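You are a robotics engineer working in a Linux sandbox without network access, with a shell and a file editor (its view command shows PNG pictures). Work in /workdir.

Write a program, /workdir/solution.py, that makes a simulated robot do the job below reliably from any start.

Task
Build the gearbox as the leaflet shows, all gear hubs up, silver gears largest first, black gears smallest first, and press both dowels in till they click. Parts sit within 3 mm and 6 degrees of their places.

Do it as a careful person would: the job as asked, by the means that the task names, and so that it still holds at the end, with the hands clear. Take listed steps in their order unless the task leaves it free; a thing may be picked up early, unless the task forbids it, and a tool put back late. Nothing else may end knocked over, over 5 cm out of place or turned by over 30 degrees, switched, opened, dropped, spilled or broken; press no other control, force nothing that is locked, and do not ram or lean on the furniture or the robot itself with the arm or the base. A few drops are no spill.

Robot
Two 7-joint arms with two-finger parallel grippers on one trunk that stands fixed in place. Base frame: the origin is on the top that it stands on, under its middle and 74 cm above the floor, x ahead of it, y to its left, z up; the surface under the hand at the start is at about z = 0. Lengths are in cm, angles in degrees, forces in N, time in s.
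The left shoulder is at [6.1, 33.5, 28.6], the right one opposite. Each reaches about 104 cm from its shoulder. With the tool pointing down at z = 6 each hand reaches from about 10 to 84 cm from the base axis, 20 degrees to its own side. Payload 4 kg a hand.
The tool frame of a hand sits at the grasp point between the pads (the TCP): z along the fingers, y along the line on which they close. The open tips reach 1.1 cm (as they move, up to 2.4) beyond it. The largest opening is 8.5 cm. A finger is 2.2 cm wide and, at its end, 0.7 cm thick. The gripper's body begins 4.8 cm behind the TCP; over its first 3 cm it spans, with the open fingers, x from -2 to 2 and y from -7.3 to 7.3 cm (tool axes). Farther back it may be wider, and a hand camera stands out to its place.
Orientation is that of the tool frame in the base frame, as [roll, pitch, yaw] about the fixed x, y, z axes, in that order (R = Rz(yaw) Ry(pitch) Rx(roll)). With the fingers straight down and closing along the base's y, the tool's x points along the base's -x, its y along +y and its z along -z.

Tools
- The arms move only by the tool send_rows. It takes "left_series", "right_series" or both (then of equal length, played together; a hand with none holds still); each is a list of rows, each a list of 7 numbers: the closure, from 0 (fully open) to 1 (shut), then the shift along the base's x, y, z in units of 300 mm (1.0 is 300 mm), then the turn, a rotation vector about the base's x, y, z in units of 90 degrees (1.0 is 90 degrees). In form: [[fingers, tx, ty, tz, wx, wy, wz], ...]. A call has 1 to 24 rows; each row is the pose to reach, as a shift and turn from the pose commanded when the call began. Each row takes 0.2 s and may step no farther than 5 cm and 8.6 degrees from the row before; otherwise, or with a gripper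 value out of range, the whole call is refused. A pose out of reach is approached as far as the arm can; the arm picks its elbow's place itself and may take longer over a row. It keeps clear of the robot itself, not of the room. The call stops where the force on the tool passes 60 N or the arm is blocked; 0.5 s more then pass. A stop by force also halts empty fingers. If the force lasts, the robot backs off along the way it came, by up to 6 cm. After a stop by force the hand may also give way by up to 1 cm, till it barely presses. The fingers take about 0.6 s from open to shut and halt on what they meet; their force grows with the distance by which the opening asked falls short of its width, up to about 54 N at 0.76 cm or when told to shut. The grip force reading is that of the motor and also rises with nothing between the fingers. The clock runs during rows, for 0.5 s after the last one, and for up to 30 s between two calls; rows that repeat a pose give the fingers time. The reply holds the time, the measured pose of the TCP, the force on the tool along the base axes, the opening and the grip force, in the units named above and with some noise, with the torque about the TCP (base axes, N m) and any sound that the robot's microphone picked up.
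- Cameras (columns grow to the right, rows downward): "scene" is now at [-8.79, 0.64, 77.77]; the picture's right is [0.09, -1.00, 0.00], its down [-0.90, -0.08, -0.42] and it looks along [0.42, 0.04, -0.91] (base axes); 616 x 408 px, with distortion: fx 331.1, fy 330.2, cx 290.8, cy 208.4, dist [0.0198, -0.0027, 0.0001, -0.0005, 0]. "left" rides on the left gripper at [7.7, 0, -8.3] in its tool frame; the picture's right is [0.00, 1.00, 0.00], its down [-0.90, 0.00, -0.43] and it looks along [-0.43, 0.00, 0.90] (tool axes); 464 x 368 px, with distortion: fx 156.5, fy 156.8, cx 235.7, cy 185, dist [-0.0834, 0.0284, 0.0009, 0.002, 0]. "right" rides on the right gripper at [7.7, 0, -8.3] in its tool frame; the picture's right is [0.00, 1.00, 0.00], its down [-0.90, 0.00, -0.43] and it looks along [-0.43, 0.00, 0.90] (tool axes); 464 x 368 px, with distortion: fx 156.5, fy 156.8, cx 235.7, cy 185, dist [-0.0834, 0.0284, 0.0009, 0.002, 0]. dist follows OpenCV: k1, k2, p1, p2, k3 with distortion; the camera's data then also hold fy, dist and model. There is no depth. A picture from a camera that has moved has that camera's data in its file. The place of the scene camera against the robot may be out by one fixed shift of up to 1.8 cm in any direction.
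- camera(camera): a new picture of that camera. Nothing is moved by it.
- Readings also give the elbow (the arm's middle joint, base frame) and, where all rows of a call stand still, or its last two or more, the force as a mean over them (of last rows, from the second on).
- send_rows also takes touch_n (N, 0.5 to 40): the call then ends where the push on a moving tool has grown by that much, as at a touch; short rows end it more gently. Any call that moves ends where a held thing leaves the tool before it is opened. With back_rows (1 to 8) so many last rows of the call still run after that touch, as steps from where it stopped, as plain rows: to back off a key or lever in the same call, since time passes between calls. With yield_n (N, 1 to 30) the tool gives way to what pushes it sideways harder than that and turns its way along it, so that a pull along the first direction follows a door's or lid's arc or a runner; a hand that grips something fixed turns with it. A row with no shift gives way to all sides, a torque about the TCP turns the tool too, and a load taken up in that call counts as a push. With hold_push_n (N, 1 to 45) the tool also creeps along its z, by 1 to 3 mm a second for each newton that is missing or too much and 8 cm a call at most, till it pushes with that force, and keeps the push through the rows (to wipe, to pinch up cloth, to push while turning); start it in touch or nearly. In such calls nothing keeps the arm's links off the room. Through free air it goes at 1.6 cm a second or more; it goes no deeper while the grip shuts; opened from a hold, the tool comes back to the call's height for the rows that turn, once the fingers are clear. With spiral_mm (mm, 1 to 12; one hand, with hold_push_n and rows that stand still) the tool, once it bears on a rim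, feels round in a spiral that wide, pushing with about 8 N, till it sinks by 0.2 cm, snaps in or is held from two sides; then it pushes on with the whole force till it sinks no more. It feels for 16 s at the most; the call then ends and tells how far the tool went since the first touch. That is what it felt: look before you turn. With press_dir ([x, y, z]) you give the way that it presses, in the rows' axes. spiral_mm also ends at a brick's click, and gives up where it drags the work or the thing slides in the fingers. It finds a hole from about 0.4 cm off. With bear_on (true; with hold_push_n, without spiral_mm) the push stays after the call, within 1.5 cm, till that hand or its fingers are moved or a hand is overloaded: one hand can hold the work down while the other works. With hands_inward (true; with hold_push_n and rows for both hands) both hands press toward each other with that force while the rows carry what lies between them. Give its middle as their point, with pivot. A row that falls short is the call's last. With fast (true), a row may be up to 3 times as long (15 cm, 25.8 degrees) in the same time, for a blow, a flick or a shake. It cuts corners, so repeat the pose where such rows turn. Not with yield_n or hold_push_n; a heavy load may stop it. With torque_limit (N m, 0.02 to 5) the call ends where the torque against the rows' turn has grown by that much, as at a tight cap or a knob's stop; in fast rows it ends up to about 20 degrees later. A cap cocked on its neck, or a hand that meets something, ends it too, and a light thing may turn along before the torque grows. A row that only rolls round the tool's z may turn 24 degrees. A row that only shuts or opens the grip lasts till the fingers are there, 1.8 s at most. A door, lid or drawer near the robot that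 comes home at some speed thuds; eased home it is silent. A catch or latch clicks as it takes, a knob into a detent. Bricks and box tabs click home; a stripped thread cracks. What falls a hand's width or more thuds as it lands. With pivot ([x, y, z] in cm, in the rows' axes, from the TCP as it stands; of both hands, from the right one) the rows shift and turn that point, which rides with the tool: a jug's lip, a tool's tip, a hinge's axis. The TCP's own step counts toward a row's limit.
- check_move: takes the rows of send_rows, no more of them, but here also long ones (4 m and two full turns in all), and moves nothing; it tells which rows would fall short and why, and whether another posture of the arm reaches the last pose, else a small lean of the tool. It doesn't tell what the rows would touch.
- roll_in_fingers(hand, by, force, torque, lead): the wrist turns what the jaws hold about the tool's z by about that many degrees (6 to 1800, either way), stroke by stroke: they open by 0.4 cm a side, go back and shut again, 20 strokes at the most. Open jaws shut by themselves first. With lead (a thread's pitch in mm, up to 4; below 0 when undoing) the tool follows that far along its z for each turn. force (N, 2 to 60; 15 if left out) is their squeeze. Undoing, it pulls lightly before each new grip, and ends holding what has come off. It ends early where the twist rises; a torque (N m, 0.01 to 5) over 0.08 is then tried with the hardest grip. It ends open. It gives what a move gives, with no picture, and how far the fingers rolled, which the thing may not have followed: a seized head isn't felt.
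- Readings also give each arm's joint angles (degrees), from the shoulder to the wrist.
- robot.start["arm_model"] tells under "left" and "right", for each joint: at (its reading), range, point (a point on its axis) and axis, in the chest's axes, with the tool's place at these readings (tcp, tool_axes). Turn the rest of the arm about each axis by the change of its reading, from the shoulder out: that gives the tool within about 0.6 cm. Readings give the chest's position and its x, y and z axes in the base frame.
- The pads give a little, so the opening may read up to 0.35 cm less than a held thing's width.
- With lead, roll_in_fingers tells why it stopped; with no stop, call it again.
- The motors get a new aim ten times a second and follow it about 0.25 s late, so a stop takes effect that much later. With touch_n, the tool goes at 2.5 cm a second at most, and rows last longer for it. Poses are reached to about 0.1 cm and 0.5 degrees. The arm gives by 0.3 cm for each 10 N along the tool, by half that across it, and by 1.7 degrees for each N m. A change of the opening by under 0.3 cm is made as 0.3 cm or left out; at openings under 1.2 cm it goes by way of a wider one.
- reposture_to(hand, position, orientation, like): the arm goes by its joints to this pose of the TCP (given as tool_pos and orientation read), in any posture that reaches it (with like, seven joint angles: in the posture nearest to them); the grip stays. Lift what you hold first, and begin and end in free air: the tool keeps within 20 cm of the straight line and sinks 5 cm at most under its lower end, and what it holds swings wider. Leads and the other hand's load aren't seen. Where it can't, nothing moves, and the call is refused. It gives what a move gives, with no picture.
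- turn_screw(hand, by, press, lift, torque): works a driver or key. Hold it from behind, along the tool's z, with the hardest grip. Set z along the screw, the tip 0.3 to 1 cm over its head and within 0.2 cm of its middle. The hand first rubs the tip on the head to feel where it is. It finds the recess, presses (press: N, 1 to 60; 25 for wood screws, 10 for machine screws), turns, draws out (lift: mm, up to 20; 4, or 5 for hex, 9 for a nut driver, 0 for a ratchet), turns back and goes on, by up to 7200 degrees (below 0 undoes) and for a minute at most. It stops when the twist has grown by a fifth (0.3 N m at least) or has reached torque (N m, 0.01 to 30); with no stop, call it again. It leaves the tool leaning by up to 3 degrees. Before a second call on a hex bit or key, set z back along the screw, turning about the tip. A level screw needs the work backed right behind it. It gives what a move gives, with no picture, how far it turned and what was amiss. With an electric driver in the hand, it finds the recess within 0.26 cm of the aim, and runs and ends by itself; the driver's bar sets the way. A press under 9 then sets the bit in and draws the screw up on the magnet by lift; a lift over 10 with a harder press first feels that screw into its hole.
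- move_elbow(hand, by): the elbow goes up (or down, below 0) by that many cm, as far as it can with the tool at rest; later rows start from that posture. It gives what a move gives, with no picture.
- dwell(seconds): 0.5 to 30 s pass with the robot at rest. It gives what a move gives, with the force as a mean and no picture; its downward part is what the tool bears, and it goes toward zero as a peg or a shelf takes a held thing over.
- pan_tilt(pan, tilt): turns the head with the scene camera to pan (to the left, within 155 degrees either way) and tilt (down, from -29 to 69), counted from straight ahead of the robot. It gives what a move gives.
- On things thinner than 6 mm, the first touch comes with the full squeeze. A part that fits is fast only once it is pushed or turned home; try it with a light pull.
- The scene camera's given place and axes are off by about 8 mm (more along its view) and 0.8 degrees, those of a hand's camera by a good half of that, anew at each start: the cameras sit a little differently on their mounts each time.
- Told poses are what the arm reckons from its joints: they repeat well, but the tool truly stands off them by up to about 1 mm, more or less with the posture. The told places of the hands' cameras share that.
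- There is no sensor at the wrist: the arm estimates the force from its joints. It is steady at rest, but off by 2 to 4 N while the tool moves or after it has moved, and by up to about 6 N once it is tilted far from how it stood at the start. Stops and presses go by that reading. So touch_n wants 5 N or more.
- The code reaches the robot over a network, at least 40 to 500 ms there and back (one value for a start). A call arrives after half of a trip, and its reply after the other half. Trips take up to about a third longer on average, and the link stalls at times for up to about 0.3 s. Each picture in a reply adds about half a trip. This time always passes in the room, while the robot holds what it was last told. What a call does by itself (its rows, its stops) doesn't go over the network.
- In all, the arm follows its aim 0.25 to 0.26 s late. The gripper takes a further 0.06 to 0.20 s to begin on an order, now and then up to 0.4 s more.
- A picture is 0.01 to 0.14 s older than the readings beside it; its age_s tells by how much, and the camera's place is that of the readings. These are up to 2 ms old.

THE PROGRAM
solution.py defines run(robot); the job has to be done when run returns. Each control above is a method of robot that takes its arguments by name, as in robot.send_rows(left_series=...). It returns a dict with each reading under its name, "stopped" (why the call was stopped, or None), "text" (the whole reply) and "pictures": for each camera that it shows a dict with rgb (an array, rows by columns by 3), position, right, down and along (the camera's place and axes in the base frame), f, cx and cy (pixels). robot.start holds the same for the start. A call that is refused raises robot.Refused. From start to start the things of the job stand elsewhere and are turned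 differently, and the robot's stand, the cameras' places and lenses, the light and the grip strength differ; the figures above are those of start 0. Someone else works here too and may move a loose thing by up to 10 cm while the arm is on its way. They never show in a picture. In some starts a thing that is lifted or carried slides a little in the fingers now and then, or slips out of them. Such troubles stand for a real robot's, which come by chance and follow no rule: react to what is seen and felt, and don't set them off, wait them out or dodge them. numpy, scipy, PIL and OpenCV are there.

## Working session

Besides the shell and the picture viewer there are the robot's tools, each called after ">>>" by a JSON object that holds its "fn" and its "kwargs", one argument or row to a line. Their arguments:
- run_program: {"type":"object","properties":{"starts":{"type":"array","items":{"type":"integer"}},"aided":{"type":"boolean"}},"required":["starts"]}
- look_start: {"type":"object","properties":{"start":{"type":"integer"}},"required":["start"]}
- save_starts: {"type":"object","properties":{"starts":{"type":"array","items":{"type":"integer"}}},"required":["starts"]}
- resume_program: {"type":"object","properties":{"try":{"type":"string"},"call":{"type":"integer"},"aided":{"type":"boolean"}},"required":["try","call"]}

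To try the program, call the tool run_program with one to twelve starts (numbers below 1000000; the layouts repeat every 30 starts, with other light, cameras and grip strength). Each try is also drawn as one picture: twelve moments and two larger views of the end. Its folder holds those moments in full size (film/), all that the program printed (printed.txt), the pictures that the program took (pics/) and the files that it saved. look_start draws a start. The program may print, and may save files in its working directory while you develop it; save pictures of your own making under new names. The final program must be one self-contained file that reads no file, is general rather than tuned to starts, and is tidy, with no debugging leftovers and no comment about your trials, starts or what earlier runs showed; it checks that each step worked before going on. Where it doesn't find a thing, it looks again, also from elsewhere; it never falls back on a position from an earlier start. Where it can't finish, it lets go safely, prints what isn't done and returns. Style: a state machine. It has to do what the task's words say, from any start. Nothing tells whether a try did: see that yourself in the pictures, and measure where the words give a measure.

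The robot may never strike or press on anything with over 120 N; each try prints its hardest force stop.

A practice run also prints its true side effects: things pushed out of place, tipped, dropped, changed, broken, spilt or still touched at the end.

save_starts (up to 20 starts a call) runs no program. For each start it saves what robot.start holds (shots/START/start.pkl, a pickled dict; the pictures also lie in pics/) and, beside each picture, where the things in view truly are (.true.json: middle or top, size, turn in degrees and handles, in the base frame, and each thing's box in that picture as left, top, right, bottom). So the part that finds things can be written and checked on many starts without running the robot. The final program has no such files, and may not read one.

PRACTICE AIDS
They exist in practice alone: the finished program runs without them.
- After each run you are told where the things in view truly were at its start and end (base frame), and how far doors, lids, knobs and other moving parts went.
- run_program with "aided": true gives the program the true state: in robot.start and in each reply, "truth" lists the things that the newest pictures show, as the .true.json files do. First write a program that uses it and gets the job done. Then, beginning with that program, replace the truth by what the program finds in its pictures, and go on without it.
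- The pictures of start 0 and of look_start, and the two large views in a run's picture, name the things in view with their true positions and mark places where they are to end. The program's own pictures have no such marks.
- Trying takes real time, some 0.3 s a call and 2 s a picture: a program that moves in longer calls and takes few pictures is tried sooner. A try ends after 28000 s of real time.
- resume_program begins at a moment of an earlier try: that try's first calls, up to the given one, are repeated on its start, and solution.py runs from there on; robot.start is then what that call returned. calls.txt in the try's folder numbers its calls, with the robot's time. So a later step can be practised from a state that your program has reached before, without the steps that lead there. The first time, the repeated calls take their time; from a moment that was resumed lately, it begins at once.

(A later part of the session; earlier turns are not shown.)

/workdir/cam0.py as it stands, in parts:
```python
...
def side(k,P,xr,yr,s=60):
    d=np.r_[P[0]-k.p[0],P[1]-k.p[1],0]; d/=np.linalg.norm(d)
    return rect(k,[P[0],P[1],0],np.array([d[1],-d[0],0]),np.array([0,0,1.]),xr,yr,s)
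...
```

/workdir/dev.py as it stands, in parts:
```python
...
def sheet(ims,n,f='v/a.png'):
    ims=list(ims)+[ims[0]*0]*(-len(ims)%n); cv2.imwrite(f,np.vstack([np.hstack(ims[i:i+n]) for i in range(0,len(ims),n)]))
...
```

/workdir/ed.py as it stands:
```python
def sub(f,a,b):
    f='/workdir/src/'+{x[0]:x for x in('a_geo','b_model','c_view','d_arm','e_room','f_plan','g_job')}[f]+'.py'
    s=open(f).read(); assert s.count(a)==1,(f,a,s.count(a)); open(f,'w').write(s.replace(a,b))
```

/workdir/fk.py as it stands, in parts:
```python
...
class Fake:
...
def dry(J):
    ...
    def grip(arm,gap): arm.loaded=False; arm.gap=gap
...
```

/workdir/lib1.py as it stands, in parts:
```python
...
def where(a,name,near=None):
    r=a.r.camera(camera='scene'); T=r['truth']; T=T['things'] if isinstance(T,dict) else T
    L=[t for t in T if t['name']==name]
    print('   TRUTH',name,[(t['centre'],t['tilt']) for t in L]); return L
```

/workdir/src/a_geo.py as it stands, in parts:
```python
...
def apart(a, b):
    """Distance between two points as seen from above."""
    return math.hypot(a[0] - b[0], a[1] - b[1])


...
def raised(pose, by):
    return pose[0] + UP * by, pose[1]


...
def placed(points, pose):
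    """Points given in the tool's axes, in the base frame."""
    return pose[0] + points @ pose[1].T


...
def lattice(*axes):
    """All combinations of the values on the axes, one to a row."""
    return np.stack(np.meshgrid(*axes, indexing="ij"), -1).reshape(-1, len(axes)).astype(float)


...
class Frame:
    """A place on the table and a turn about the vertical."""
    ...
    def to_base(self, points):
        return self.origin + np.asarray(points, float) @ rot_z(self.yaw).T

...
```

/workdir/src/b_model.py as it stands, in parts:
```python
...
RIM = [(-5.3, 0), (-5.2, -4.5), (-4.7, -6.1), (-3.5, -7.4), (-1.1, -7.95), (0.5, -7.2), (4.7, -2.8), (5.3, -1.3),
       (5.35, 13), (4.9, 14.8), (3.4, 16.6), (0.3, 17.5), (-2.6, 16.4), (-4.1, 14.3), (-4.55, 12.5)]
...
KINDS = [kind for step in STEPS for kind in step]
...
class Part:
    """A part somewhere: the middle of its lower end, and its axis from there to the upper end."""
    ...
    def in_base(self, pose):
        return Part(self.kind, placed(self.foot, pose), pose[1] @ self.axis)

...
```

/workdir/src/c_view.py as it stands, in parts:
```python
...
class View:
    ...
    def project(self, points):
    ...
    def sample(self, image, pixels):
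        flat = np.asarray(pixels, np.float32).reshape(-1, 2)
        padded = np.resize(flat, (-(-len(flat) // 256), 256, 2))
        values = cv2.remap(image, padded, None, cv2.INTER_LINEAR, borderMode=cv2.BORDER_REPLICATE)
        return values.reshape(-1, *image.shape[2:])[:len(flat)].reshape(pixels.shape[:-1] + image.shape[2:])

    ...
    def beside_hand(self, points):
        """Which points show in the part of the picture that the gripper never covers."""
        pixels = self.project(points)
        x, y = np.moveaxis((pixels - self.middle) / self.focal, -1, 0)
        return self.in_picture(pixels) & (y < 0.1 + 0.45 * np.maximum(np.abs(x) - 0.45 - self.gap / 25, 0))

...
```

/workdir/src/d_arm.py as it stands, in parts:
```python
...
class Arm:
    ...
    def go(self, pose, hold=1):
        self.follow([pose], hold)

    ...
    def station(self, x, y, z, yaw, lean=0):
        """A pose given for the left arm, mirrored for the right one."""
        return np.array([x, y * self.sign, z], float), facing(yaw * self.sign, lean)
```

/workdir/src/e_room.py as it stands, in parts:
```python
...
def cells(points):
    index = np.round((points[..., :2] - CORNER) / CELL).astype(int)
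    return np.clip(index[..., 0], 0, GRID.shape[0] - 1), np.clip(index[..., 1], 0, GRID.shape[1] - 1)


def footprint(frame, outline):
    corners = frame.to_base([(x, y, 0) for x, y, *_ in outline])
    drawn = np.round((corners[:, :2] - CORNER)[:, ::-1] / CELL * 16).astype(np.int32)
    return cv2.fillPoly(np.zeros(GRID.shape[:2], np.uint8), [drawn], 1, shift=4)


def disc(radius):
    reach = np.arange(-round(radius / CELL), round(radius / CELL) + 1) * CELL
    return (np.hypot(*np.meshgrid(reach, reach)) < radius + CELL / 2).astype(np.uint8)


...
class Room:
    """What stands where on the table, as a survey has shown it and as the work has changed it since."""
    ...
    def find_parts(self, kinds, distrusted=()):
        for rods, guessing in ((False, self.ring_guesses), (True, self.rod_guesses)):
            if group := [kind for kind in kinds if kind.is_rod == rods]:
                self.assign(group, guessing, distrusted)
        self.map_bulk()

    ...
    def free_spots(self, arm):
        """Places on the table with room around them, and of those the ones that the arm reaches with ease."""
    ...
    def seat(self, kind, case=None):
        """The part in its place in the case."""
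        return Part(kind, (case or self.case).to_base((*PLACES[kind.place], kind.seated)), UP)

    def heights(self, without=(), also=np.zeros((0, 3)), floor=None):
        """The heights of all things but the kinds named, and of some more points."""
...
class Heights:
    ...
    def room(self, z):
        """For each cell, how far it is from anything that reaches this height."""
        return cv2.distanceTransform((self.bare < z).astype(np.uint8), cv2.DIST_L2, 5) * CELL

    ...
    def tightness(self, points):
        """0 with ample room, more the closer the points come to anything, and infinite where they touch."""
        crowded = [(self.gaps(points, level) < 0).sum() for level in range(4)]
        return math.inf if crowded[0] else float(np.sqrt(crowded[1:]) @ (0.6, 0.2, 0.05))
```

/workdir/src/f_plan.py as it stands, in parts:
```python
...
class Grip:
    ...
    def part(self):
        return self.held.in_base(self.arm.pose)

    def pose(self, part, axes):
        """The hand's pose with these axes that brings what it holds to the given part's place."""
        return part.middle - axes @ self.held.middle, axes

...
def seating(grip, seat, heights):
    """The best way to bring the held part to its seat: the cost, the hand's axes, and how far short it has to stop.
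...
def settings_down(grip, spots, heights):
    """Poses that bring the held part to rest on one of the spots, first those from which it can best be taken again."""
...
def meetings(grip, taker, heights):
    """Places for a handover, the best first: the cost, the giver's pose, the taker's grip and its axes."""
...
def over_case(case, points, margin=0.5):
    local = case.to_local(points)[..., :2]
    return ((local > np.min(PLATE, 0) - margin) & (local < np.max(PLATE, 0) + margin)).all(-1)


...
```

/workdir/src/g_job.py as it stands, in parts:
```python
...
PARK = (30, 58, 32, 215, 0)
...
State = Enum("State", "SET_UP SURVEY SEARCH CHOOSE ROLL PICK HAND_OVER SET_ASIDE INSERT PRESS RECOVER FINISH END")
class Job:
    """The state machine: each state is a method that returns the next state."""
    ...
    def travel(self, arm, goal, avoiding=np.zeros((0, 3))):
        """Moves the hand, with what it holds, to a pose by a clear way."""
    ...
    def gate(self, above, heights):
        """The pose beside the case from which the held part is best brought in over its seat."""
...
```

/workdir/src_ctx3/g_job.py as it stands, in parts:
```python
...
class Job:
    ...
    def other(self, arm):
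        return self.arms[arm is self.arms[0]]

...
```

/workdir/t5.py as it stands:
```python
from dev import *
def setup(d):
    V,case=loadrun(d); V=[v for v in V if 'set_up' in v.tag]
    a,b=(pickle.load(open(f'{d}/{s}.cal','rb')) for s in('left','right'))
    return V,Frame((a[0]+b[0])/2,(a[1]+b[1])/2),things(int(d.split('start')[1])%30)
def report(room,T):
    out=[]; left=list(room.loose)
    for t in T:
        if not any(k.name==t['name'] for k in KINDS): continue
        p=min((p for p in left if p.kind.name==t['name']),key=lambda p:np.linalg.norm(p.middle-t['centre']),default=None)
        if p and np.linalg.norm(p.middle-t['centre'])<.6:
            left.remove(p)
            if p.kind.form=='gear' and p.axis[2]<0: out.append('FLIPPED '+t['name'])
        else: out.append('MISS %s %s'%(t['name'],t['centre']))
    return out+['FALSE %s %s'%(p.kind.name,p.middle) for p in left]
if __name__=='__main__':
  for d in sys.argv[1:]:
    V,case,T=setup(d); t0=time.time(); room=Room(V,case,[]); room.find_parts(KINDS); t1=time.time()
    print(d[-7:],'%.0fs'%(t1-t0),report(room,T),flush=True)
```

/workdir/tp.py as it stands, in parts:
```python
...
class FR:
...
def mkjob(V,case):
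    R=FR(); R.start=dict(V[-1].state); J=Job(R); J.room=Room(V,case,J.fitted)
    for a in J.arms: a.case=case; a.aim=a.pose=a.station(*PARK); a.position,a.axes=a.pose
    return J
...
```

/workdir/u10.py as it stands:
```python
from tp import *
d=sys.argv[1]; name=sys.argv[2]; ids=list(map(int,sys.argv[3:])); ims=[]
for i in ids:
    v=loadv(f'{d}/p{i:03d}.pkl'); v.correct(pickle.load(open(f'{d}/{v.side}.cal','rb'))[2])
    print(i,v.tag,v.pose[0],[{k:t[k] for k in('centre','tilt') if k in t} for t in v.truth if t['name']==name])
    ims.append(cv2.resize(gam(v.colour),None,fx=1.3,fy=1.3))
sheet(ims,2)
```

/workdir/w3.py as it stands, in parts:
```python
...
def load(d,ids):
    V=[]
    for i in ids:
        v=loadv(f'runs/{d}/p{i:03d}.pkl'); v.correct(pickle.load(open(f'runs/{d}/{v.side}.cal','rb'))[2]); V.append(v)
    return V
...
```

```bash
cd /workdir; tail -n +10 t5.out | cut -c1-200; grep -n "left the tool" runs/047_*/moves.txt | sed 's/ j \[[^]]*\]//; s/, /,/g' | cut -c1-200; n=$(grep "left the tool" runs/047_start198/moves.txt | tail -1 | cut -d' ' -f1); awk -v n=$n '$1>=n-8' runs/047_start198/moves.txt | grep -v "tour\|look_around" | sed 's/\[hollow dowel\]//; s/ j \[[^]]*\]//; s/, /,/g' | cut -c1-190 | head -50
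```

```text
start63 17s []
start64 16s []
start65 16s []
start66 16s ['MISS hollow dowel [28.9, -11.9, 1.7]']
start67 14s ['MISS short kick spindle [28.5, -21.0, 4.6]']
start68 17s []
start69 17s []
start70 16s []
start71 35s []
start75 70s ['MISS hollow dowel [24.0, -28.0, 1.6]']
start78 70s []
start83 32s ['MISS hollow dowel [29.8, -6.2, 1.4]']
start85 25s ['MISS hollow dowel [12.6, -20.5, 1.6]']
start86 18s ['MISS short kick spindle [37.8, -9.8, 4.6]']
start88 20s ['MISS hollow dowel [33.0, -22.2, 1.4]']
start89 20s ['MISS hollow dowel [34.8, -11.9, 1.4]', 'FALSE hollow dowel [49.57 31.7   0.6 ]']
tart113 23s ['MISS hollow dowel [29.8, -6.2, 1.4]']
tart118 14s ['MISS hollow dowel [33.0, -22.2, 1.4]']
runs/047_start198/moves.txt:190:183 430.3 insert.travel [largest silver gear] l send  [39.88,-3.37,18.04] [-180,34,-105] F [-3.4,-1.5,-0.3] gap 3.37 foot 15.64 ['heard: thud','stopped in row 24 (left 
runs/047_start198/moves.txt:540:518 1096.1 insert.travel [hollow dowel] r send  [23.35,5.16,11.57] [180,0,135] F [1.4,0.7,1.3] gap 0.0 foot 7.60 ['stopped in row 12 (right hand): the held thing left t
runs/047_start205/moves.txt:85:82 182.8 insert.travel [short kick spindle] r send  [22.26,-6.79,13.12] [180,12,45] F [-0.6,0.7,1.2] gap 0.0 foot 4.80 ['stopped in row 12 (right hand): the held thing l
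runs/047_start205/moves.txt:552:524 1174.8 insert.travel [sealed bearing] l send  [21.95,-3.0,9.08] [180,12,-89] F [1.1,-0.3,0.0] gap 0.0 foot 6.42 ['stopped in row 23 (left hand): the held thing left
runs/047_start205/moves.txt:855:814 1832.4 set_aside.travel [hollow dowel] l send  [17.99,-7.98,5.98] [-180,-1,-150] F [1.9,-0.5,-0.5] gap 0.0 foot 2.01 ['stopped in row 8 (left hand): the held thing 
runs/047_start214/moves.txt:326:312 641.2 press [sealed bearing] l send  [33.1,-8.17,19.06] [-179,0,-104] F [-1.9,-1.0,1.6] gap 1.68  ['stopped in row 3 (left hand): the held thing left the tool']
510 PIC 89 pick
510 NOTE confirm hollow dowel [ 46.04 -41.99   1.2 ] -> (array([-0.07, 0.02, 0.  ]),array([0.,0.,1.]))
511 1081.1 pick  r send  [45.98,-41.96,5.95] [180,0,-15] F [-0.6,-0.1,1.3] gap 2.59  
512 1082.9 pick  r send {'touch_n': 8} [45.98,-41.98,3.96] [180,0,-15] F [-0.3,0.2,2.1] gap 2.59  
513 1084.5 pick.take_hold  r send  [45.98,-41.99,3.97] [180,0,-15] F [-0.1,0.1,2.2] gap 1.21  
514 1090.0 insert.travel  r send  [40.01,5.28,7.96] [180,0,135] F [0.0,-0.4,0.6] gap 1.21 foot 3.99 
515 1091.6 insert.travel  r send  [39.93,5.23,11.58] [180,-1,135] F [1.1,-0.2,-0.3] gap 1.21 foot 7.61 
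516 PIC 90 insert.has_slid
517 1093.4 insert.travel  r move  [39.92,5.23,11.57] [180,-1,135] F [0.6,0.0,1.0] gap 1.21 foot 7.60 ['right hand out of reach,approached as far as the arm can: row 1']
518 1096.1 insert.travel  r send  [23.35,5.16,11.57] [180,0,135] F [1.4,0.7,1.3] gap 0.0 foot 7.60 ['stopped in row 12 (right hand): the held thing left the tool']
519 1097.5 recover  r send  [23.36,5.18,11.56] [180,-1,135] F [1.6,0.1,1.5] gap 2.59  
562 NOTE found [('hollow dowel',[49.7,-25.2,0.6])]
572 NOTE verify hollow dowel [ 49.74 -25.18   0.6 ] [ 0.94 -0.34  0.  ] -> (array([ 49.72,-25.11,  0.6 ]),array([ 0.94,-0.33, 0.  ])) [-0.32 -0.35]
582 NOTE verify hollow dowel [28.37 10.63  4.74] [0.77 0.63 0.  ] -> (array([28.4 ,10.63, 4.8 ]),array([0.78,0.62,0.  ])) [-0.33 -0.3 ]
590 NOTE verify hollow dowel [32.35  3.84  4.74] [1. 0. 0.] -> (array([32.32, 3.85, 4.8 ]),array([ 1.  ,-0.05, 0.  ])) [-0.22 -0.14]
600 NOTE verify hollow dowel [32.97 -2.43  4.74] [-1.    0.06 -0.01] -> (array([32.98,-2.49, 4.8 ]),array([-1.  ,-0.08, 0.  ])) [-0.19 -0.1 ]
608 NOTE verify hollow dowel [31.92 -5.62  5.54] [ 0.77 -0.63  0.13] -> (array([32.48,-4.78, 5.8 ]),array([ 0.88,-0.48, 0.  ])) [-0.33 -0.27]
619 NOTE verify hollow dowel [24.82  3.99  7.41] [ 0.83 -0.32  0.46] -> (array([25.26, 3.67, 6.51]),array([ 0.68,-0.45, 0.58])) [-0.24 -0.34]
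629 NOTE verify hollow dowel [34.11 -1.35  4.83] [0.53 0.56 0.63] -> (array([33.43,-2.14, 4.8 ]),array([0.59,0.81,0.  ])) [-0.14 -0.18]
630 1411.7 pick  r send  [34.09,-1.34,9.86] [180,0,-180] F [0.3,-1.1,1.7] gap 2.59  
631 1413.9 pick.travel  r move  [34.11,-1.34,9.8] [180,0,-180] F [0.4,-1.0,1.9] gap 2.59  ['right hand out of reach,approached as far as the arm can: row 1']
632 1419.3 pick.travel  r send  [41.29,-21.6,15.23] [-180,0,25] F [-0.6,1.4,0.1] gap 2.59  
633 1422.6 pick.travel  r send  [50.78,-25.49,5.24] [180,0,-19] F [0.7,-1.1,1.7] gap 2.59  
634 PIC 130 pick
634 NOTE confirm hollow dowel [ 49.72 -25.11   0.6 ] -> (array([ 0.02,-0.13, 0.  ]),array([ 0.94,-0.33, 0.  ]))
635 1424.0 pick  r send  [50.81,-25.59,4.77] [180,0,-19] F [-0.1,0.2,1.9] gap 2.59  
636 1425.9 pick  r send {'touch_n': 8} [50.83,-25.65,2.55] [180,0,-19] F [-0.9,0.9,2.3] gap 2.59  
637 1427.5 pick.take_hold  r send  [50.84,-25.65,2.56] [180,0,-19] F [-1.0,0.9,2.3] gap 1.21  
638 1430.7 hand_over  l send  [29.91,57.99,32.0] [-180,0,35] F [-1.3,-0.4,-1.6] gap 3.2  
639 1436.3 hand_over.travel  r send  [41.62,-12.12,15.32] [180,74,-83] F [-0.6,-1.3,0.0] gap 1.21 foot 14.73 
640 1438.5 hand_over.travel  r send  [42.05,-10.02,13.87] [42,90,132] F [0.4,-0.2,3.0] gap 1.21 foot 13.82 
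641 PIC 131 hand_over.has_slid
642 1439.8 hand_over.travel  l move  [29.91,57.99,32.0] [-180,0,35] F [-1.4,-0.3,-1.6] gap 3.2  ['left hand out of reach,approached as far as the arm can: row 1']
643 1446.0 hand_over.travel  l send  [42.45,20.53,20.01] [180,0,11] F [-2.6,-0.6,-0.4] gap 3.2  
644 1450.4 hand_over.travel  l send  [42.07,-8.12,27.8] [180,0,0] F [-2.6,-0.3,-1.4] gap 3.2  
645 1451.4 hand_over  r send  [42.05,-10.02,13.87] [46,90,135] F [0.2,-0.1,3.0] gap 1.21 foot 13.82 
646 1452.6 hand_over  l send  [42.04,-8.07,20.3] [-180,0,0] F [-0.5,1.6,0.6] gap 3.2  
647 1454.7 hand_over  l send {'touch_n': 8} [42.01,-8.07,17.8] [180,0,0] F [-2.4,0.0,1.0] gap 3.2  
648 1456.1 hand_over.take_hold  l send  [42.01,-8.08,17.81] [180,0,0] F [-2.4,0.0,1.2] gap 1.21  
649 1457.7 hand_over  r send  [42.05,-10.02,13.87] [45,90,134] F [0.4,-0.1,3.1] gap 3.4  
650 1459.0 hand_over  r send  [42.01,-16.57,13.85] [-126,90,-36] F [0.0,1.2,1.2] gap 3.4  
651 1464.7 hand_over.park.travel  r send  [32.31,-52.74,29.99] [180,1,-42] F [0.3,1.1,0.2] gap 3.4  
652 1466.7 hand_over.park.travel  r send  [30.01,-57.96,31.99] [180,0,-35] F [0.2,-1.9,1.3] gap 3.4  
653 1472.6 set_aside.travel  l send  [45.96,42.02,8.85] [180,0,15] F [-1.5,-0.2,2.1] gap 1.21 foot 4.88 
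654 1474.0 set_aside.travel  l send  [45.94,41.97,5.99] [180,0,15] F [-0.8,-0.3,1.8] gap 1.21 foot 2.02 
655 1476.0 set_aside  l send {'touch_n': 8} [45.98,42.02,3.95] [180,0,15] F [-0.8,0.4,2.3] gap 1.21 foot -0.02 ['stopped in row 1 (left hand)']
656 1477.4 set_aside  l send  [45.98,42.02,3.95] [180,0,15] F [-0.5,0.3,1.5] gap 3.2  
657 1478.4 set_aside  l send  [45.94,42.02,6.49] [180,0,15] F [-2.0,-0.3,-1.7] gap 3.2  
658 1480.1 pick  l send  [45.96,42.02,6.48] [180,0,15] F [-1.9,-0.3,-1.8] gap 2.59  
659 1483.2 pick.travel  l send  [45.93,41.97,6.41] [180,0,-15] F [-1.9,0.2,-0.6] gap 2.59  
```

```bash
cd /workdir && awk '$1>=680' runs/047_start198/moves.txt | grep -v "tour\|look_around\|press" | sed 's/\[hollow dowel\]//; s/ j \[[^]]*\]//; s/, /,/g' | cut -c1-170 | head -30; grep PIC runs/047_start198/moves.txt | sed -n '108,160p' | awk '{printf "%s:%s ", $3,substr($4,1,8)}'; python u10.py runs/047_start198 "hollow dowel" 112 113 114 135
```

```text
681 1519.1 pick  l send  [23.24,5.25,12.55] [-180,0,-45] F [-0.7,-1.1,-0.4] gap 1.8  
682 1521.6 pick.travel  l send  [25.29,3.65,11.76] [180,0,-34] F [-1.0,-1.0,0.2] gap 1.8  
683 PIC 134 pick
683 NOTE confirm hollow dowel [25.26  3.67  6.51] -> (array([0.,0.,0.]),array([ 0.68,-0.45, 0.58]))
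684 1522.9 pick  l send  [25.3,3.62,11.21] [-180,0,-34] F [-0.9,-0.3,0.9] gap 1.8  
685 1525.0 pick  l send {'touch_n': 8} [25.27,3.59,8.49] [-180,0,-34] F [-1.5,0.2,1.1] gap 1.8  
686 1526.5 pick.take_hold  l send  [25.27,3.59,8.49] [180,0,-34] F [-1.4,0.1,1.1] gap 0.0  
687 1528.1 pick.take_hold  l send  [25.27,3.59,8.49] [180,0,-34] F [-1.4,0.2,1.1] gap 1.8  
730 NOTE found []
739 NOTE verify hollow dowel [25.26  3.67  6.51] [ 0.68 -0.45  0.58] -> (array([24.83, 3.79, 7.21]),array([-0.18,-0.65, 0.73])) [-0.1  -0.17]
740 1658.0 recover  l send  [25.32,3.62,14.08] [180,0,45] F [-2.6,-1.6,1.9] gap 1.8  
783 NOTE found []
784 1765.9 recover  l send  [30.0,57.89,32.01] [-180,0,35] F [-2.4,1.5,0.3] gap 1.8  
829 NOTE found []
838 NOTE verify hollow dowel [ 22.13 -10.96   1.92] [ 0.18 -0.87  0.47] -> (array([ 22.06,-10.38,  2.44]),array([ 0.27,-0.96,-0.1 ])) [0.25 0.14]
839 1900.7 recover  l send  [22.15,-11.01,6.75] [-180,0,30] F [-0.7,-0.8,0.5] gap 1.8  
883 NOTE found []
892 NOTE verify hollow dowel [23.04 14.32  1.28] [-0.26  0.96 -0.09] -> (array([23.31,14.4 , 1.45]),array([-0.4 , 0.91, 0.  ])) [-0.06  0.03]
893 2061.2 recover  l send  [30.01,57.89,32.02] [-180,0,35] F [-3.3,-0.2,-0.8] gap 1.8  
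894 2063.0 finish.park.travel  r move  [23.0,14.34,8.96] [180,0,165] F [0.7,-0.2,0.6] gap 0.0  ['right hand out of reach,approached as far as the arm can: row 1']
895 2068.5 finish.park.travel  r send  [35.4,-34.51,19.95] [180,0,40] F [0.8,1.1,0.6] gap 0.0  
896 2073.0 finish.park.travel  r send  [29.94,-57.98,31.97] [180,0,-35] F [0.8,-0.5,-0.9] gap 0.0  
108:survey.t 109:search.l 110:search.l 111:search.l 112:search.s 113:search.s 114:search.s 115:search.s 116:search.s 117:search.s 118:search.s 119:search.s 120:search.s 121:search.s 122:search.s 123:search.s 124:search.s 125:search.s 126:search.s 127:search.s 128:search.s 129:search.s 130:pick 131:hand_ove 132:pick 133:insert.h 134:pick 135:survey.t 136:survey.t 137:survey.t 138:survey.t 139:survey.t 140:survey.t 141:survey.t 142:survey.t 143:survey.t 144:survey.t 145:survey.t 146:survey.t 147:survey.t 148:survey.t 149:survey.t 150:survey.t 151:survey.t 152:survey.t 153:search.s 154:search.s 155:search.s 156:survey.t 157:survey.t 158:survey.t 159:survey.t 160:survey.t 112 search.seek.look_around [28.27 10.67  9.5 ] [{'centre': [29.0, 9.5, 3.5], 'tilt': 144}, {'centre': [49.8, -25.2, 0.6], 'tilt': 90}]
113 search.seek.look_around [28.39 10.69  9.49] [{'centre': [29.0, 9.5, 3.5], 'tilt': 144}, {'centre': [49.8, -25.2, 0.6], 'tilt': 90}]
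114 search.seek.look_around [28.37 10.65  9.54] [{'centre': [29.0, 9.5, 3.5], 'tilt': 144}, {'centre': [49.8, -25.2, 0.6], 'tilt': 90}]
135 survey.tour.look_from [11.08  7.93 22.03] [{'centre': [29.0, 9.5, 3.5], 'tilt': 144}, {'centre': [23.4, 5.1, 6.4], 'tilt': 178}]
```

View /workdir/v/a.png

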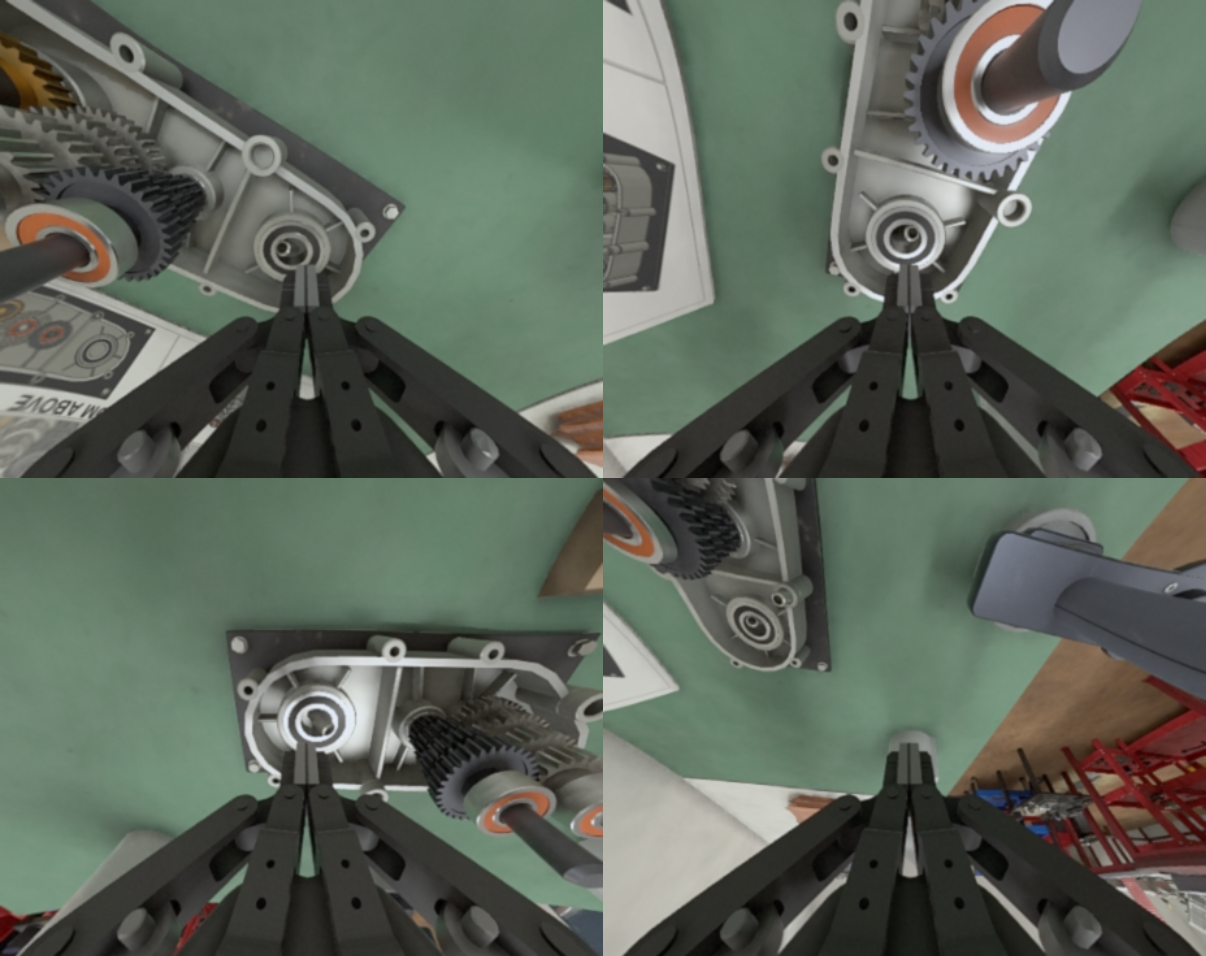

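```bash
cd /workdir && ls -t fk*.py; cat $(ls -t fk*.py | head -1); cat fk.py; cat tab.py | head -20
```

```text
fk7.py
fk6.py
fk5.py
fk4.py
fk3.py
fk.py
fk2.py
from fk import *
V,case0,T=setup('runs/021_start60'); base=mkjob(V,case0)
for n in map(int,sys.argv[1:]):
    T=[t for t in things(n) if any(k.name==t['name'] for k in KINDS)]; J=mkjob(V,case0); r=J.room; r.rack=None
    r.case=Frame(np.array([33.5,-2.8,0]),0); r.built=r.fixed=r.known_heights()
    for a in J.arms: a.case=r.case
    dry(J); P=[]; left=list(KINDS)
    for t in T:
        k=next(k for k in left if k.name==t['name']); left.remove(k); c=np.array(t['centre'])
        if min(apart(c,a.shoulder) for a in J.arms)<19 or c[0]<14: P.append(standing(k,at_height(c,0)) if k.form!='dowel' else lying(k,c,0))
    for p in P:
        i=KINDS.index(p.kind)
        for q in [p] if p.kind.form!='dowel' else [lying(p.kind,p.middle,h) for h in range(0,180,30)]:
            good,seq=trial(J,q,[o for o in P if KINDS.index(o.kind)>i],KINDS[:i])
            print(J.grip.arm.side,J.grip.arm.polar(J.grip.pose(q,J.axes)).round(),J.grip.arm.joints(J.grip.pose(q,J.axes)).round(),n,p.kind.name,q.middle,q.axis[:2],good,' '.join(seq[:12])[:60],flush=True)
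"""Kinematic dry run of the planner: parts put at random places/attitudes; no physics."""
from tp import *
import io,contextlib
class Fake:
    class Refused(Exception): pass
    def __init__(s,S): s.start=dict(S); s.job=None; s.log=[]
def dry(J):
    def follow(arm,path,hold=1,**o):
        path=list(path); st=max(arm.strain(p) for p in path); J.worst=max(J.worst,st); st>1.03 and print('   strain',[f.name for f in __import__('traceback').extract_stack()[3:-2]],arm.joints(max(path,key=arm.strain)).round(),np.argmax([arm.strain(p) for p in path]),len(path))
        arm.aim=arm.pose=path[-1]; arm.position,arm.axes=arm.pose; return False
    def grip(arm,gap): arm.loaded=False; arm.gap=gap
    def take_hold(g): g.arm.gap=g.width; g.arm.loaded=True
    for a in J.arms:
        a.follow=lambda *x,a=a,**k:follow(a,*x,**k); a.grip=lambda g,a=a:grip(a,g); a.look=lambda:None; a.raise_elbow=lambda:None
        def fd(z,touch,a=a):
            a.go((at_height(a.aim[0],z+1.5),a.aim[1])); return True
        a.feel_down=fd
    J.take_hold=take_hold; J.has_slid=lambda:False; J.room.confirm=lambda p,v:p
    globals()['gauge']=lambda p,v:p
    import dev; dev.gauge=lambda p,v:p
def trial(J,part,loose,fitted):
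    J.fitted[:]=fitted; J.room.loose=loose+[part]; J.tries.clear(); J.kind=part.kind; J.worst=0; J.bad_grips=[]; J.bad_meetings=[]
    for a in J.arms: a.aim=a.pose=a.station(*PARK); a.position,a.axes=a.pose; a.loaded=False; a.gap=0
    J.due=lambda:[part.kind]; st=State.CHOOSE; seq=[]
    try:
        while st not in(State.FINISH,State.INSERT) and len(seq)<14:
            seq.append(st.name[:2]+(J.grip.arm.side[0] if st is State.PICK else '')); st=getattr(J,st.name.lower())()
        if st is State.INSERT:
            g=J.grip; seat=J.room.seat(part.kind); h=J.room.heights(); _,axes,short=seating(g,seat,h); e=raised(g.pose(seat,axes),part.kind.entry-part.kind.seated+1.4)
            J.travel(g.arm,J.gate(e,h)); J.travel(g.arm,e); return True,seq
        return False,seq
    except Mishap as m:
        import traceback; tb=traceback.extract_tb(m.__traceback__)
        return False,seq+[str(m),'|'.join(f.name for f in tb[1:]),tb[1].line[:50],*(str(a.polar(a.aim).round()) for a in J.arms)]
if __name__=='__main__':
    rng=np.random.default_rng(int(sys.argv[1])); N=int(sys.argv[2]); what=sys.argv[3]
    for d in sys.argv[4:]:
        V,case,T=setup(d); J=mkjob(V,case); J.room.find_parts(KINDS); dry(J); L=list(J.room.loose); ok=0
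        for i in range(N):
            k=rng.choice([k for k in KINDS if k.form in what.split(',')]); n=KINDS.index(k); fitted=KINDS[:n]; loose=[p for p in L if KINDS.index(p.kind)>n]
            J.fitted[:]=fitted; J.room.loose=loose; h=J.room.heights()
            while True:
                c=np.r_[rng.uniform(10,56),rng.uniform(-50,50),0]
                p=lying(k,c,rng.uniform(0,360)) if k.is_rod else standing(k,c,rng.choice([1,-1]) if k.form=='gear' else 1)
                if h.grown[0][cells(p.skin())].max()==0: break
            t0=time.time(); good,seq=trial(J,p,loose,fitted); ok+=good
            if not good or len(seq)>9 or J.worst>1.03 or time.time()-t0>15: print(' ',d[-3:],k.name,p.middle,p.axis,'GOOD' if good else 'BAD',' '.join(seq),'strain %.2f'%J.worst,'%.0fs'%(time.time()-t0),flush=True)
        print(d,ok,'of',N,flush=True)
import json,pickle,collections
def things(s):
    out=[]
    for c in ['scene','left','right']:
        d=json.load(open(f'shots/{s}/pics/000_{c}.true.json'))
        for t in d['things']:
            if not any(o['name']==t['name'] and o['centre']==t['centre'] for o in out): out.append(t)
    return out
if __name__=='__main__':
    by=collections.defaultdict(list)
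    for s in range(30):
        T=things(s)
        print(s,len(T),end=' | ')
        for t in T: by[t['name']].append((s,t))
    print()
    for n,l in by.items():
        print(n, set(tuple(t['size']) for s,t in l), set(k for s,t in l for k in t))
        print('   ',' '.join(f"{s}:({t['centre'][0]:.0f},{t['centre'][1]:.0f}{'' if t['tilt']==0 else ',T%d'%t['tilt']})" for s,t in l))
```

```bash
cd /workdir && cat > ex.py <<'E'
"""Kinematic dry run of whole assemblies: carried lengths, in all and over the open case."""
from fk import *
def light(d):
    f=f'cache/{d}.pk'; os.makedirs('cache',exist_ok=True)
    if not os.path.exists(f):
        V,case,T=setup('runs/'+d); J=mkjob(V,case); r=J.room; r.find_parts(KINDS)
        pickle.dump(((case.origin,case.yaw),r.rack and (r.rack.origin,r.rack.yaw),r.built,r.fixed,[(KINDS.index(p.kind),p.foot,p.axis) for p in r.loose],{k:v for k,v in V[-1].state.items() if k!='text'}),open(f,'wb'))
    c,rk,built,fixed,loose,S=pickle.load(open(f,'rb')); R=FR(); R.start=S; J=Job(R); r=J.room=Room.__new__(Room)
    r.case=Frame(*c); r.rack=rk and Frame(*rk); r.built,r.fixed,r.fitted=built,fixed,J.fitted; r.loose=[Part(KINDS[i],f,a) for i,f,a in loose]
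    for a in J.arms: a.case=r.case; a.aim=a.pose=a.station(*PARK); a.position,a.axes=a.pose
    dry(J); J.hub_is_up=lambda g:g.axis[2]>0; J.worst=0
    return J
def whole(J):
    rim=cv2.dilate(footprint(J.room.case,RIM),disc(.6)); L=Counter(); E=Counter(); seq={}
    for a in J.arms:
        def follow(path,hold=1,a=a,f=a.follow,**o):
            if a.loaded:
                P=np.array([J.grip.held.in_base(p).middle for p in [a.aim]+list(path)]); P=np.concatenate([np.linspace(p,q,6) for p,q in zip(P,P[1:])]); d=np.linalg.norm(np.diff(P,axis=0),axis=1)
                L[J.kind]+=d.sum(); E[J.kind]+=d@rim[cells(P[1:])]
            return f(path,hold,**o)
        a.follow=follow
    todo=[p.kind for p in J.room.loose]; J.fitted+=[k for k in KINDS if k not in todo]; st=State.CHOOSE; n=0
    while st is not State.FINISH and n<120:
        n+=1
        try:
            if st is State.INSERT:
                g=J.grip; k=J.kind; seat=J.room.seat(k); h=J.room.heights(); _,axes,short=seating(g,seat,h); e=raised(g.pose(seat,axes),k.entry-k.seated+1.4)
                J.travel(g.arm,J.gate(e,h)); J.travel(g.arm,e); g.arm.loaded=False; g.arm.go(raised(e,2)); J.fitted.append(k); st=State.CHOOSE
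            else:
                s=st; st=getattr(J,st.name.lower())()
                if s is not State.CHOOSE: seq[J.kind]=seq.get(J.kind,'')+(J.grip.arm.side[0] if s is State.PICK else s.name[0])
                if st is State.SURVEY: st=State.CHOOSE
        except Mishap as m:
            print('   ',J.kind.name,st,m); J.fitted.append(J.kind); J.room.loose=[p for p in J.room.loose if p.kind!=J.kind]; st=State.CHOOSE
            for a in J.arms: a.loaded=False
    return L,E,seq
if __name__=='__main__':
    tot=np.zeros((2,16))
    for d in sys.argv[1:]:
        t=time.time(); J=light(d); L,E,seq=whole(J); tot+=[[L[k] for k in KINDS],[E[k] for k in KINDS]]
        print(d[-3:],'%.0fs'%(time.time()-t),'len %.0f over %.0f |'%(sum(L.values()),sum(E.values())),' '.join('%s%.0f'%(seq.get(k,'-'),E[k]) for k in KINDS),flush=True)
    print((tot/len(sys.argv[1:])).round(),(tot.sum(1)/len(sys.argv[1:])).round())
E
A="047_start198 047_start205 047_start206 047_start208 047_start209 047_start214 021_start60 021_start61"; B="021_start62 021_start63 021_start65 021_start68 021_start69 021_start70 021_start71 039_start192"; echo "$A" > setA; echo "$B" > setB
(python ex.py $A > a.out 2>&1 &) ; python ex.py $B > b.out 2>&1; sleep 20; cat a.out b.out
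```

```text
198 55s len 1154 over 121 | lHS19 r7 r7 l7 l8 l5 l6 l8 l6 l8 l6 r7 r6 r8 rHSl14 lHSr1
205 54s len 867 over 92 | r6 r7 r7 l5 l8 r5 l6 r8 l6 l8 l6 r7 l6 l7 -0 rHSl1
206 44s len 875 over 87 | -0 r7 r7 l5 l8 l6 r6 l8 l6 l8 r6 r7 l6 l7 rHSl1 lSlHSr1
208 40s len 836 over 107 | r6 r7 r7 l5 l8 r5 l6 l8 r6 r8 l6 l6 l6 r7 -0 rHSl16
209 39s len 920 over 105 | r6 r7 r7 l5 l21 r5 l6 r8 l6 l8 l6 l6 l6 r7 rHSl1 -0
214 42s len 1052 over 97 | r9 r7 r7 l5 l8 r7 r6 r8 l6 l8 l6 l6 l6 r8 rSrHSl1 rSrHSl1
t60 46s len 938 over 99 | r6 r8 r7 r8 l8 r9 l6 l8 r6 r8 l6 l6 l6 l7 lSlHSr1 rHSl1
t61 39s len 1034 over 98 | r8 r7 r7 l5 l8 r8 l6 r8 l6 r8 r6 r6 l6 l7 lHSr1 lSlHSr1
[[ 50.  47.  41.  41.  68.  47.  48.  64.  61.  64.  65.  61.  40.  43.  94. 126.]
 [  7.   7.   7.   5.   9.   6.   6.   8.   6.   8.   6.   6.   6.   7.   2.   3.]] [960. 101.]
t62 44s len 974 over 95 | r6 r7 r7 r8 l8 l5 r6 r8 l6 r8 l6 r7 l6 r6 lSlHSr1 rSrHSl1
t63 47s len 1050 over 98 | r6 r7 r7 l9 r8 l6 r6 l8 l6 l8 l6 l6 r6 r8 rHSl1 rSrHSl1
t65 42s len 963 over 92 | r6 r7 r7 r5 l8 r6 l6 l8 r6 l8 l6 l6 l6 r6 rSrHSl1 lHSr1
t68 44s len 1107 over 95 | rHS8 r7 r7 l5 l8 l5 l6 r8 l6 l8 l6 r6 r6 r8 rHSl1 rHSl1
t69 40s len 891 over 95 | r8 r7 r7 l5 r8 r6 l6 l8 l6 l8 l6 l6 l6 r6 lHSr1 lHSr1
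t70 50s len 1142 over 136 | r6 r7 r7 r9 l20 r18 r8 l8 l6 r8 l6 l6 l6 l7 rSrHSl14 rSrHSl1
t71 45s len 961 over 96 | r6 r8 r7 l5 l8 l5 l6 l8 r6 l8 l6 l6 l6 r8 rHSl1 lHSr4
192 57s len 1036 over 104 | l6 r7 r7 r5 l8 l5 r6 l8 l6 r8 l6 l6 l6 r6 lSlHSr13 rSrHSl1
[[ 58.  46.  40.  36.  56.  42.  50.  68.  54.  67.  52.  56.  45.  58. 128. 158.]
 [  6.   7.   7.   6.   9.   7.   6.   8.   6.   8.   6.   6.   6.   7.   4.   1.]] [1016.  101.]
```

```bash
cd /workdir && python - <<'E'
from ed import sub
sub('f','''def route(arm, start,''','''def exposure(case, *stops):
    """A cost for carrying a part straight from stop to stop: a little for the length, more for that over the case."""
    legs = zip(stops, stops[1:])
    return sum(apart(a, b) * (0.02 + 0.24 * over_case(case, np.linspace(a, b, 20)).mean()) for a, b in legs)


def route(arm, start,''')
sub('f','''def settings_down(grip, spots, heights):''','''def settings_down(grip, start, seat, spots, heights):''')
sub('f','''    for spot in spots:
        for axes in''','''    for spot in spots:
        carrying = exposure(grip.arm.case, start, spot, seat.foot)
        for axes in''')
sub('f','''+ 0.02 * apart(spot, grip.arm.position)''','''+ carrying''')
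sub('g','''        for pose in settings_down(grip, self.room.free_spots(grip.arm), heights)[:40]:
''','''        seat, spots = self.room.seat(self.kind), self.room.free_spots(grip.arm)
        for pose in settings_down(grip, start[0], seat, spots, heights)[:40]:
''')
sub('f','def meetings(grip, taker, heights):','def meetings(grip, taker, seat, heights):')
sub('f','''            cost += heights.tightness(placed(grip.hand, giving))
''','''            cost += heights.tightness(placed(grip.hand, giving))
            cost += exposure(giver.case, giver.position, part.middle, seat.foot)
''')
sub('g','meetings(self.grip, taker, heights)','meetings(self.grip, taker, self.room.seat(self.kind), heights)')
sub('g','''        parts = [self.room.uppermost(part) for part in map(self.room.part, due) if part]
''','''        self.room.pair_off(due)
        parts = [self.room.uppermost(part) for part in map(self.room.part, due) if part]
''')
sub('e','''    def uppermost(self, part):
''','''    def pair_off(self, kinds):
        """Of two like parts, gives each the place to which it has the better way."""
        twins = [part for part in self.loose if part.kind in kinds and part.kind.name == kinds[0].name]
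        if len(twins) == 2:
            ways = [[exposure(self.case, part.middle, self.seat(other.kind).foot) for other in twins] for part in twins]
            if ways[0][1] + ways[1][0] < ways[0][0] + ways[1][1] - 0.5:
                twins[0].kind, twins[1].kind = twins[1].kind, twins[0].kind

    def uppermost(self, part):
''')
E
grep -n "def over_case" -A4 src/f_plan.py
(python ex.py $(cat setA) > a.out 2>&1 &) ; python ex.py $(cat setB) > b.out 2>&1; sleep 20; cat a.out b.out
```

```text
219:def over_case(case, points, margin=0.5):
220-    local = case.to_local(points)[..., :2]
221-    return ((local > np.min(PLATE, 0) - margin) & (local < np.max(PLATE, 0) + margin)).all(-1)
222-
223-
198 20s len 1007 over 95 | lHS6 r7 r7 l7 l8 l5 l6 l8 l6 l8 l6 r7 r6 r8 lHSr1 rHSl1
205 16s len 876 over 92 | r6 r7 r7 l5 l8 r5 l6 r8 l6 l8 l6 r7 l6 l7 -0 rHSl1
206 18s len 802 over 87 | -0 r7 r7 l5 l8 l6 r6 l8 l6 l8 r6 r7 l6 l7 lSlHSr1 rHSl1
208 15s len 822 over 92 | r6 r7 r7 l5 l8 r5 l6 l8 r6 r8 l6 l6 l6 r7 -0 rHSl1
209 14s len 925 over 105 | r6 r7 r7 l5 l21 r5 l6 r8 l6 l8 l6 l6 l6 r7 rHSl1 -0
214 20s len 1004 over 109 | r9 r7 r7 l5 l8 r7 r6 r8 l6 l8 l6 l6 l6 r8 rSrHSl1 rSrHSl13
t60 18s len 974 over 99 | r6 r8 r7 r8 l8 r9 l6 l8 r6 r8 l6 l6 l6 l7 lSlHSr1 rHSl1
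t61 18s len 949 over 97 | r8 r7 r7 l5 l8 r8 l6 r8 l6 r8 r6 r6 l6 l6 lSlHSr1 lHSr1
[[ 42.  47.  41.  41.  68.  47.  48.  64.  61.  64.  65.  61.  37.  45.  68. 121.]
 [  6.   7.   7.   5.   9.   6.   6.   8.   6.   8.   6.   6.   6.   7.   1.   2.]] [920.  97.]
t62 19s len 972 over 95 | r6 r7 r7 r8 l8 l5 r6 r8 l6 r8 l6 r7 l6 r6 lSlHSr1 rSrHSl1
t63 20s len 1045 over 111 | r6 r7 r7 l9 r8 l6 r6 l8 l6 l8 l6 l6 r6 r8 rHSl14 rSrHSl1
t65 19s len 946 over 92 | r6 r7 r7 r5 l8 r6 l6 l8 r6 l8 l6 l6 l6 r6 lHSr1 rSrHSl1
t68 21s len 1059 over 95 | rHS8 r7 r7 l5 l8 l5 l6 r8 l6 l8 l6 r6 r6 r8 rHSl1 rHSl1
t69 17s len 892 over 95 | r8 r7 r7 l5 r8 r6 l6 l8 l6 l8 l6 l6 l6 r6 lHSr1 lHSr1
t70 21s len 990 over 135 | r6 r7 r7 r9 l20 r18 r8 l8 l6 r8 l6 l6 l6 l7 rSlHSr13 rSrHSl1
t71 17s len 904 over 93 | r6 r8 r7 l5 l8 l5 l6 l8 r6 l8 l6 l6 l6 r8 lHSr1 rHSl1
    hollow dowel State.PICK no clear way for the right arm
192 17s len 888 over 91 | l6 r7 r7 r5 l8 l5 r6 l8 l6 r8 l6 l6 l6 r6 rS0 lSlHSr1
[[ 58.  46.  40.  36.  56.  42.  50.  68.  54.  67.  52.  56.  45.  58.  94. 139.]
 [  6.   7.   7.   6.   9.   7.   6.   8.   6.   8.   6.   6.   6.   7.   4.   1.]] [962. 101.]
```

```bash
cd /workdir && cat > y4.py <<'E'
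from tp import *
V,case,T=setup('runs/047_start209'); W=[v for v in V if apart(v.position,case.to_base((0,4,0)))<14 and v.position[2]<33]; print(len(W))
ims=[]; s=26
for z in (2.2,3.0,3.8,4.2):
    G=lattice(np.arange(7,-7,-1/s),np.arange(19,-9.5,-1/s),[z]).reshape(14*s,-1,3); P=case.to_base(G)
    st=np.array([np.where(v.beside_hand(P)[...,None],v.sample(v.colour,v.project(P)),np.nan) for v in W]); im=gam(np.nan_to_num(np.nanmedian(st,0)),.9)
    for x in range(-6,7,2): cv2.putText(im,str(x),(0,int((7-x)*s)+4),0,.4,(0,255,255),1)
    for y in range(-8,19,2): cv2.putText(im,str(y),(int((19-y)*s)-5,12),0,.4,(0,255,255),1)
    cv2.putText(im,'z=%g'%z,(30,350),0,.6,(0,255,255),2); ims.append(im)
sheet(ims,2)
E
python y4.py 2>/dev/null
```

```text
12
```

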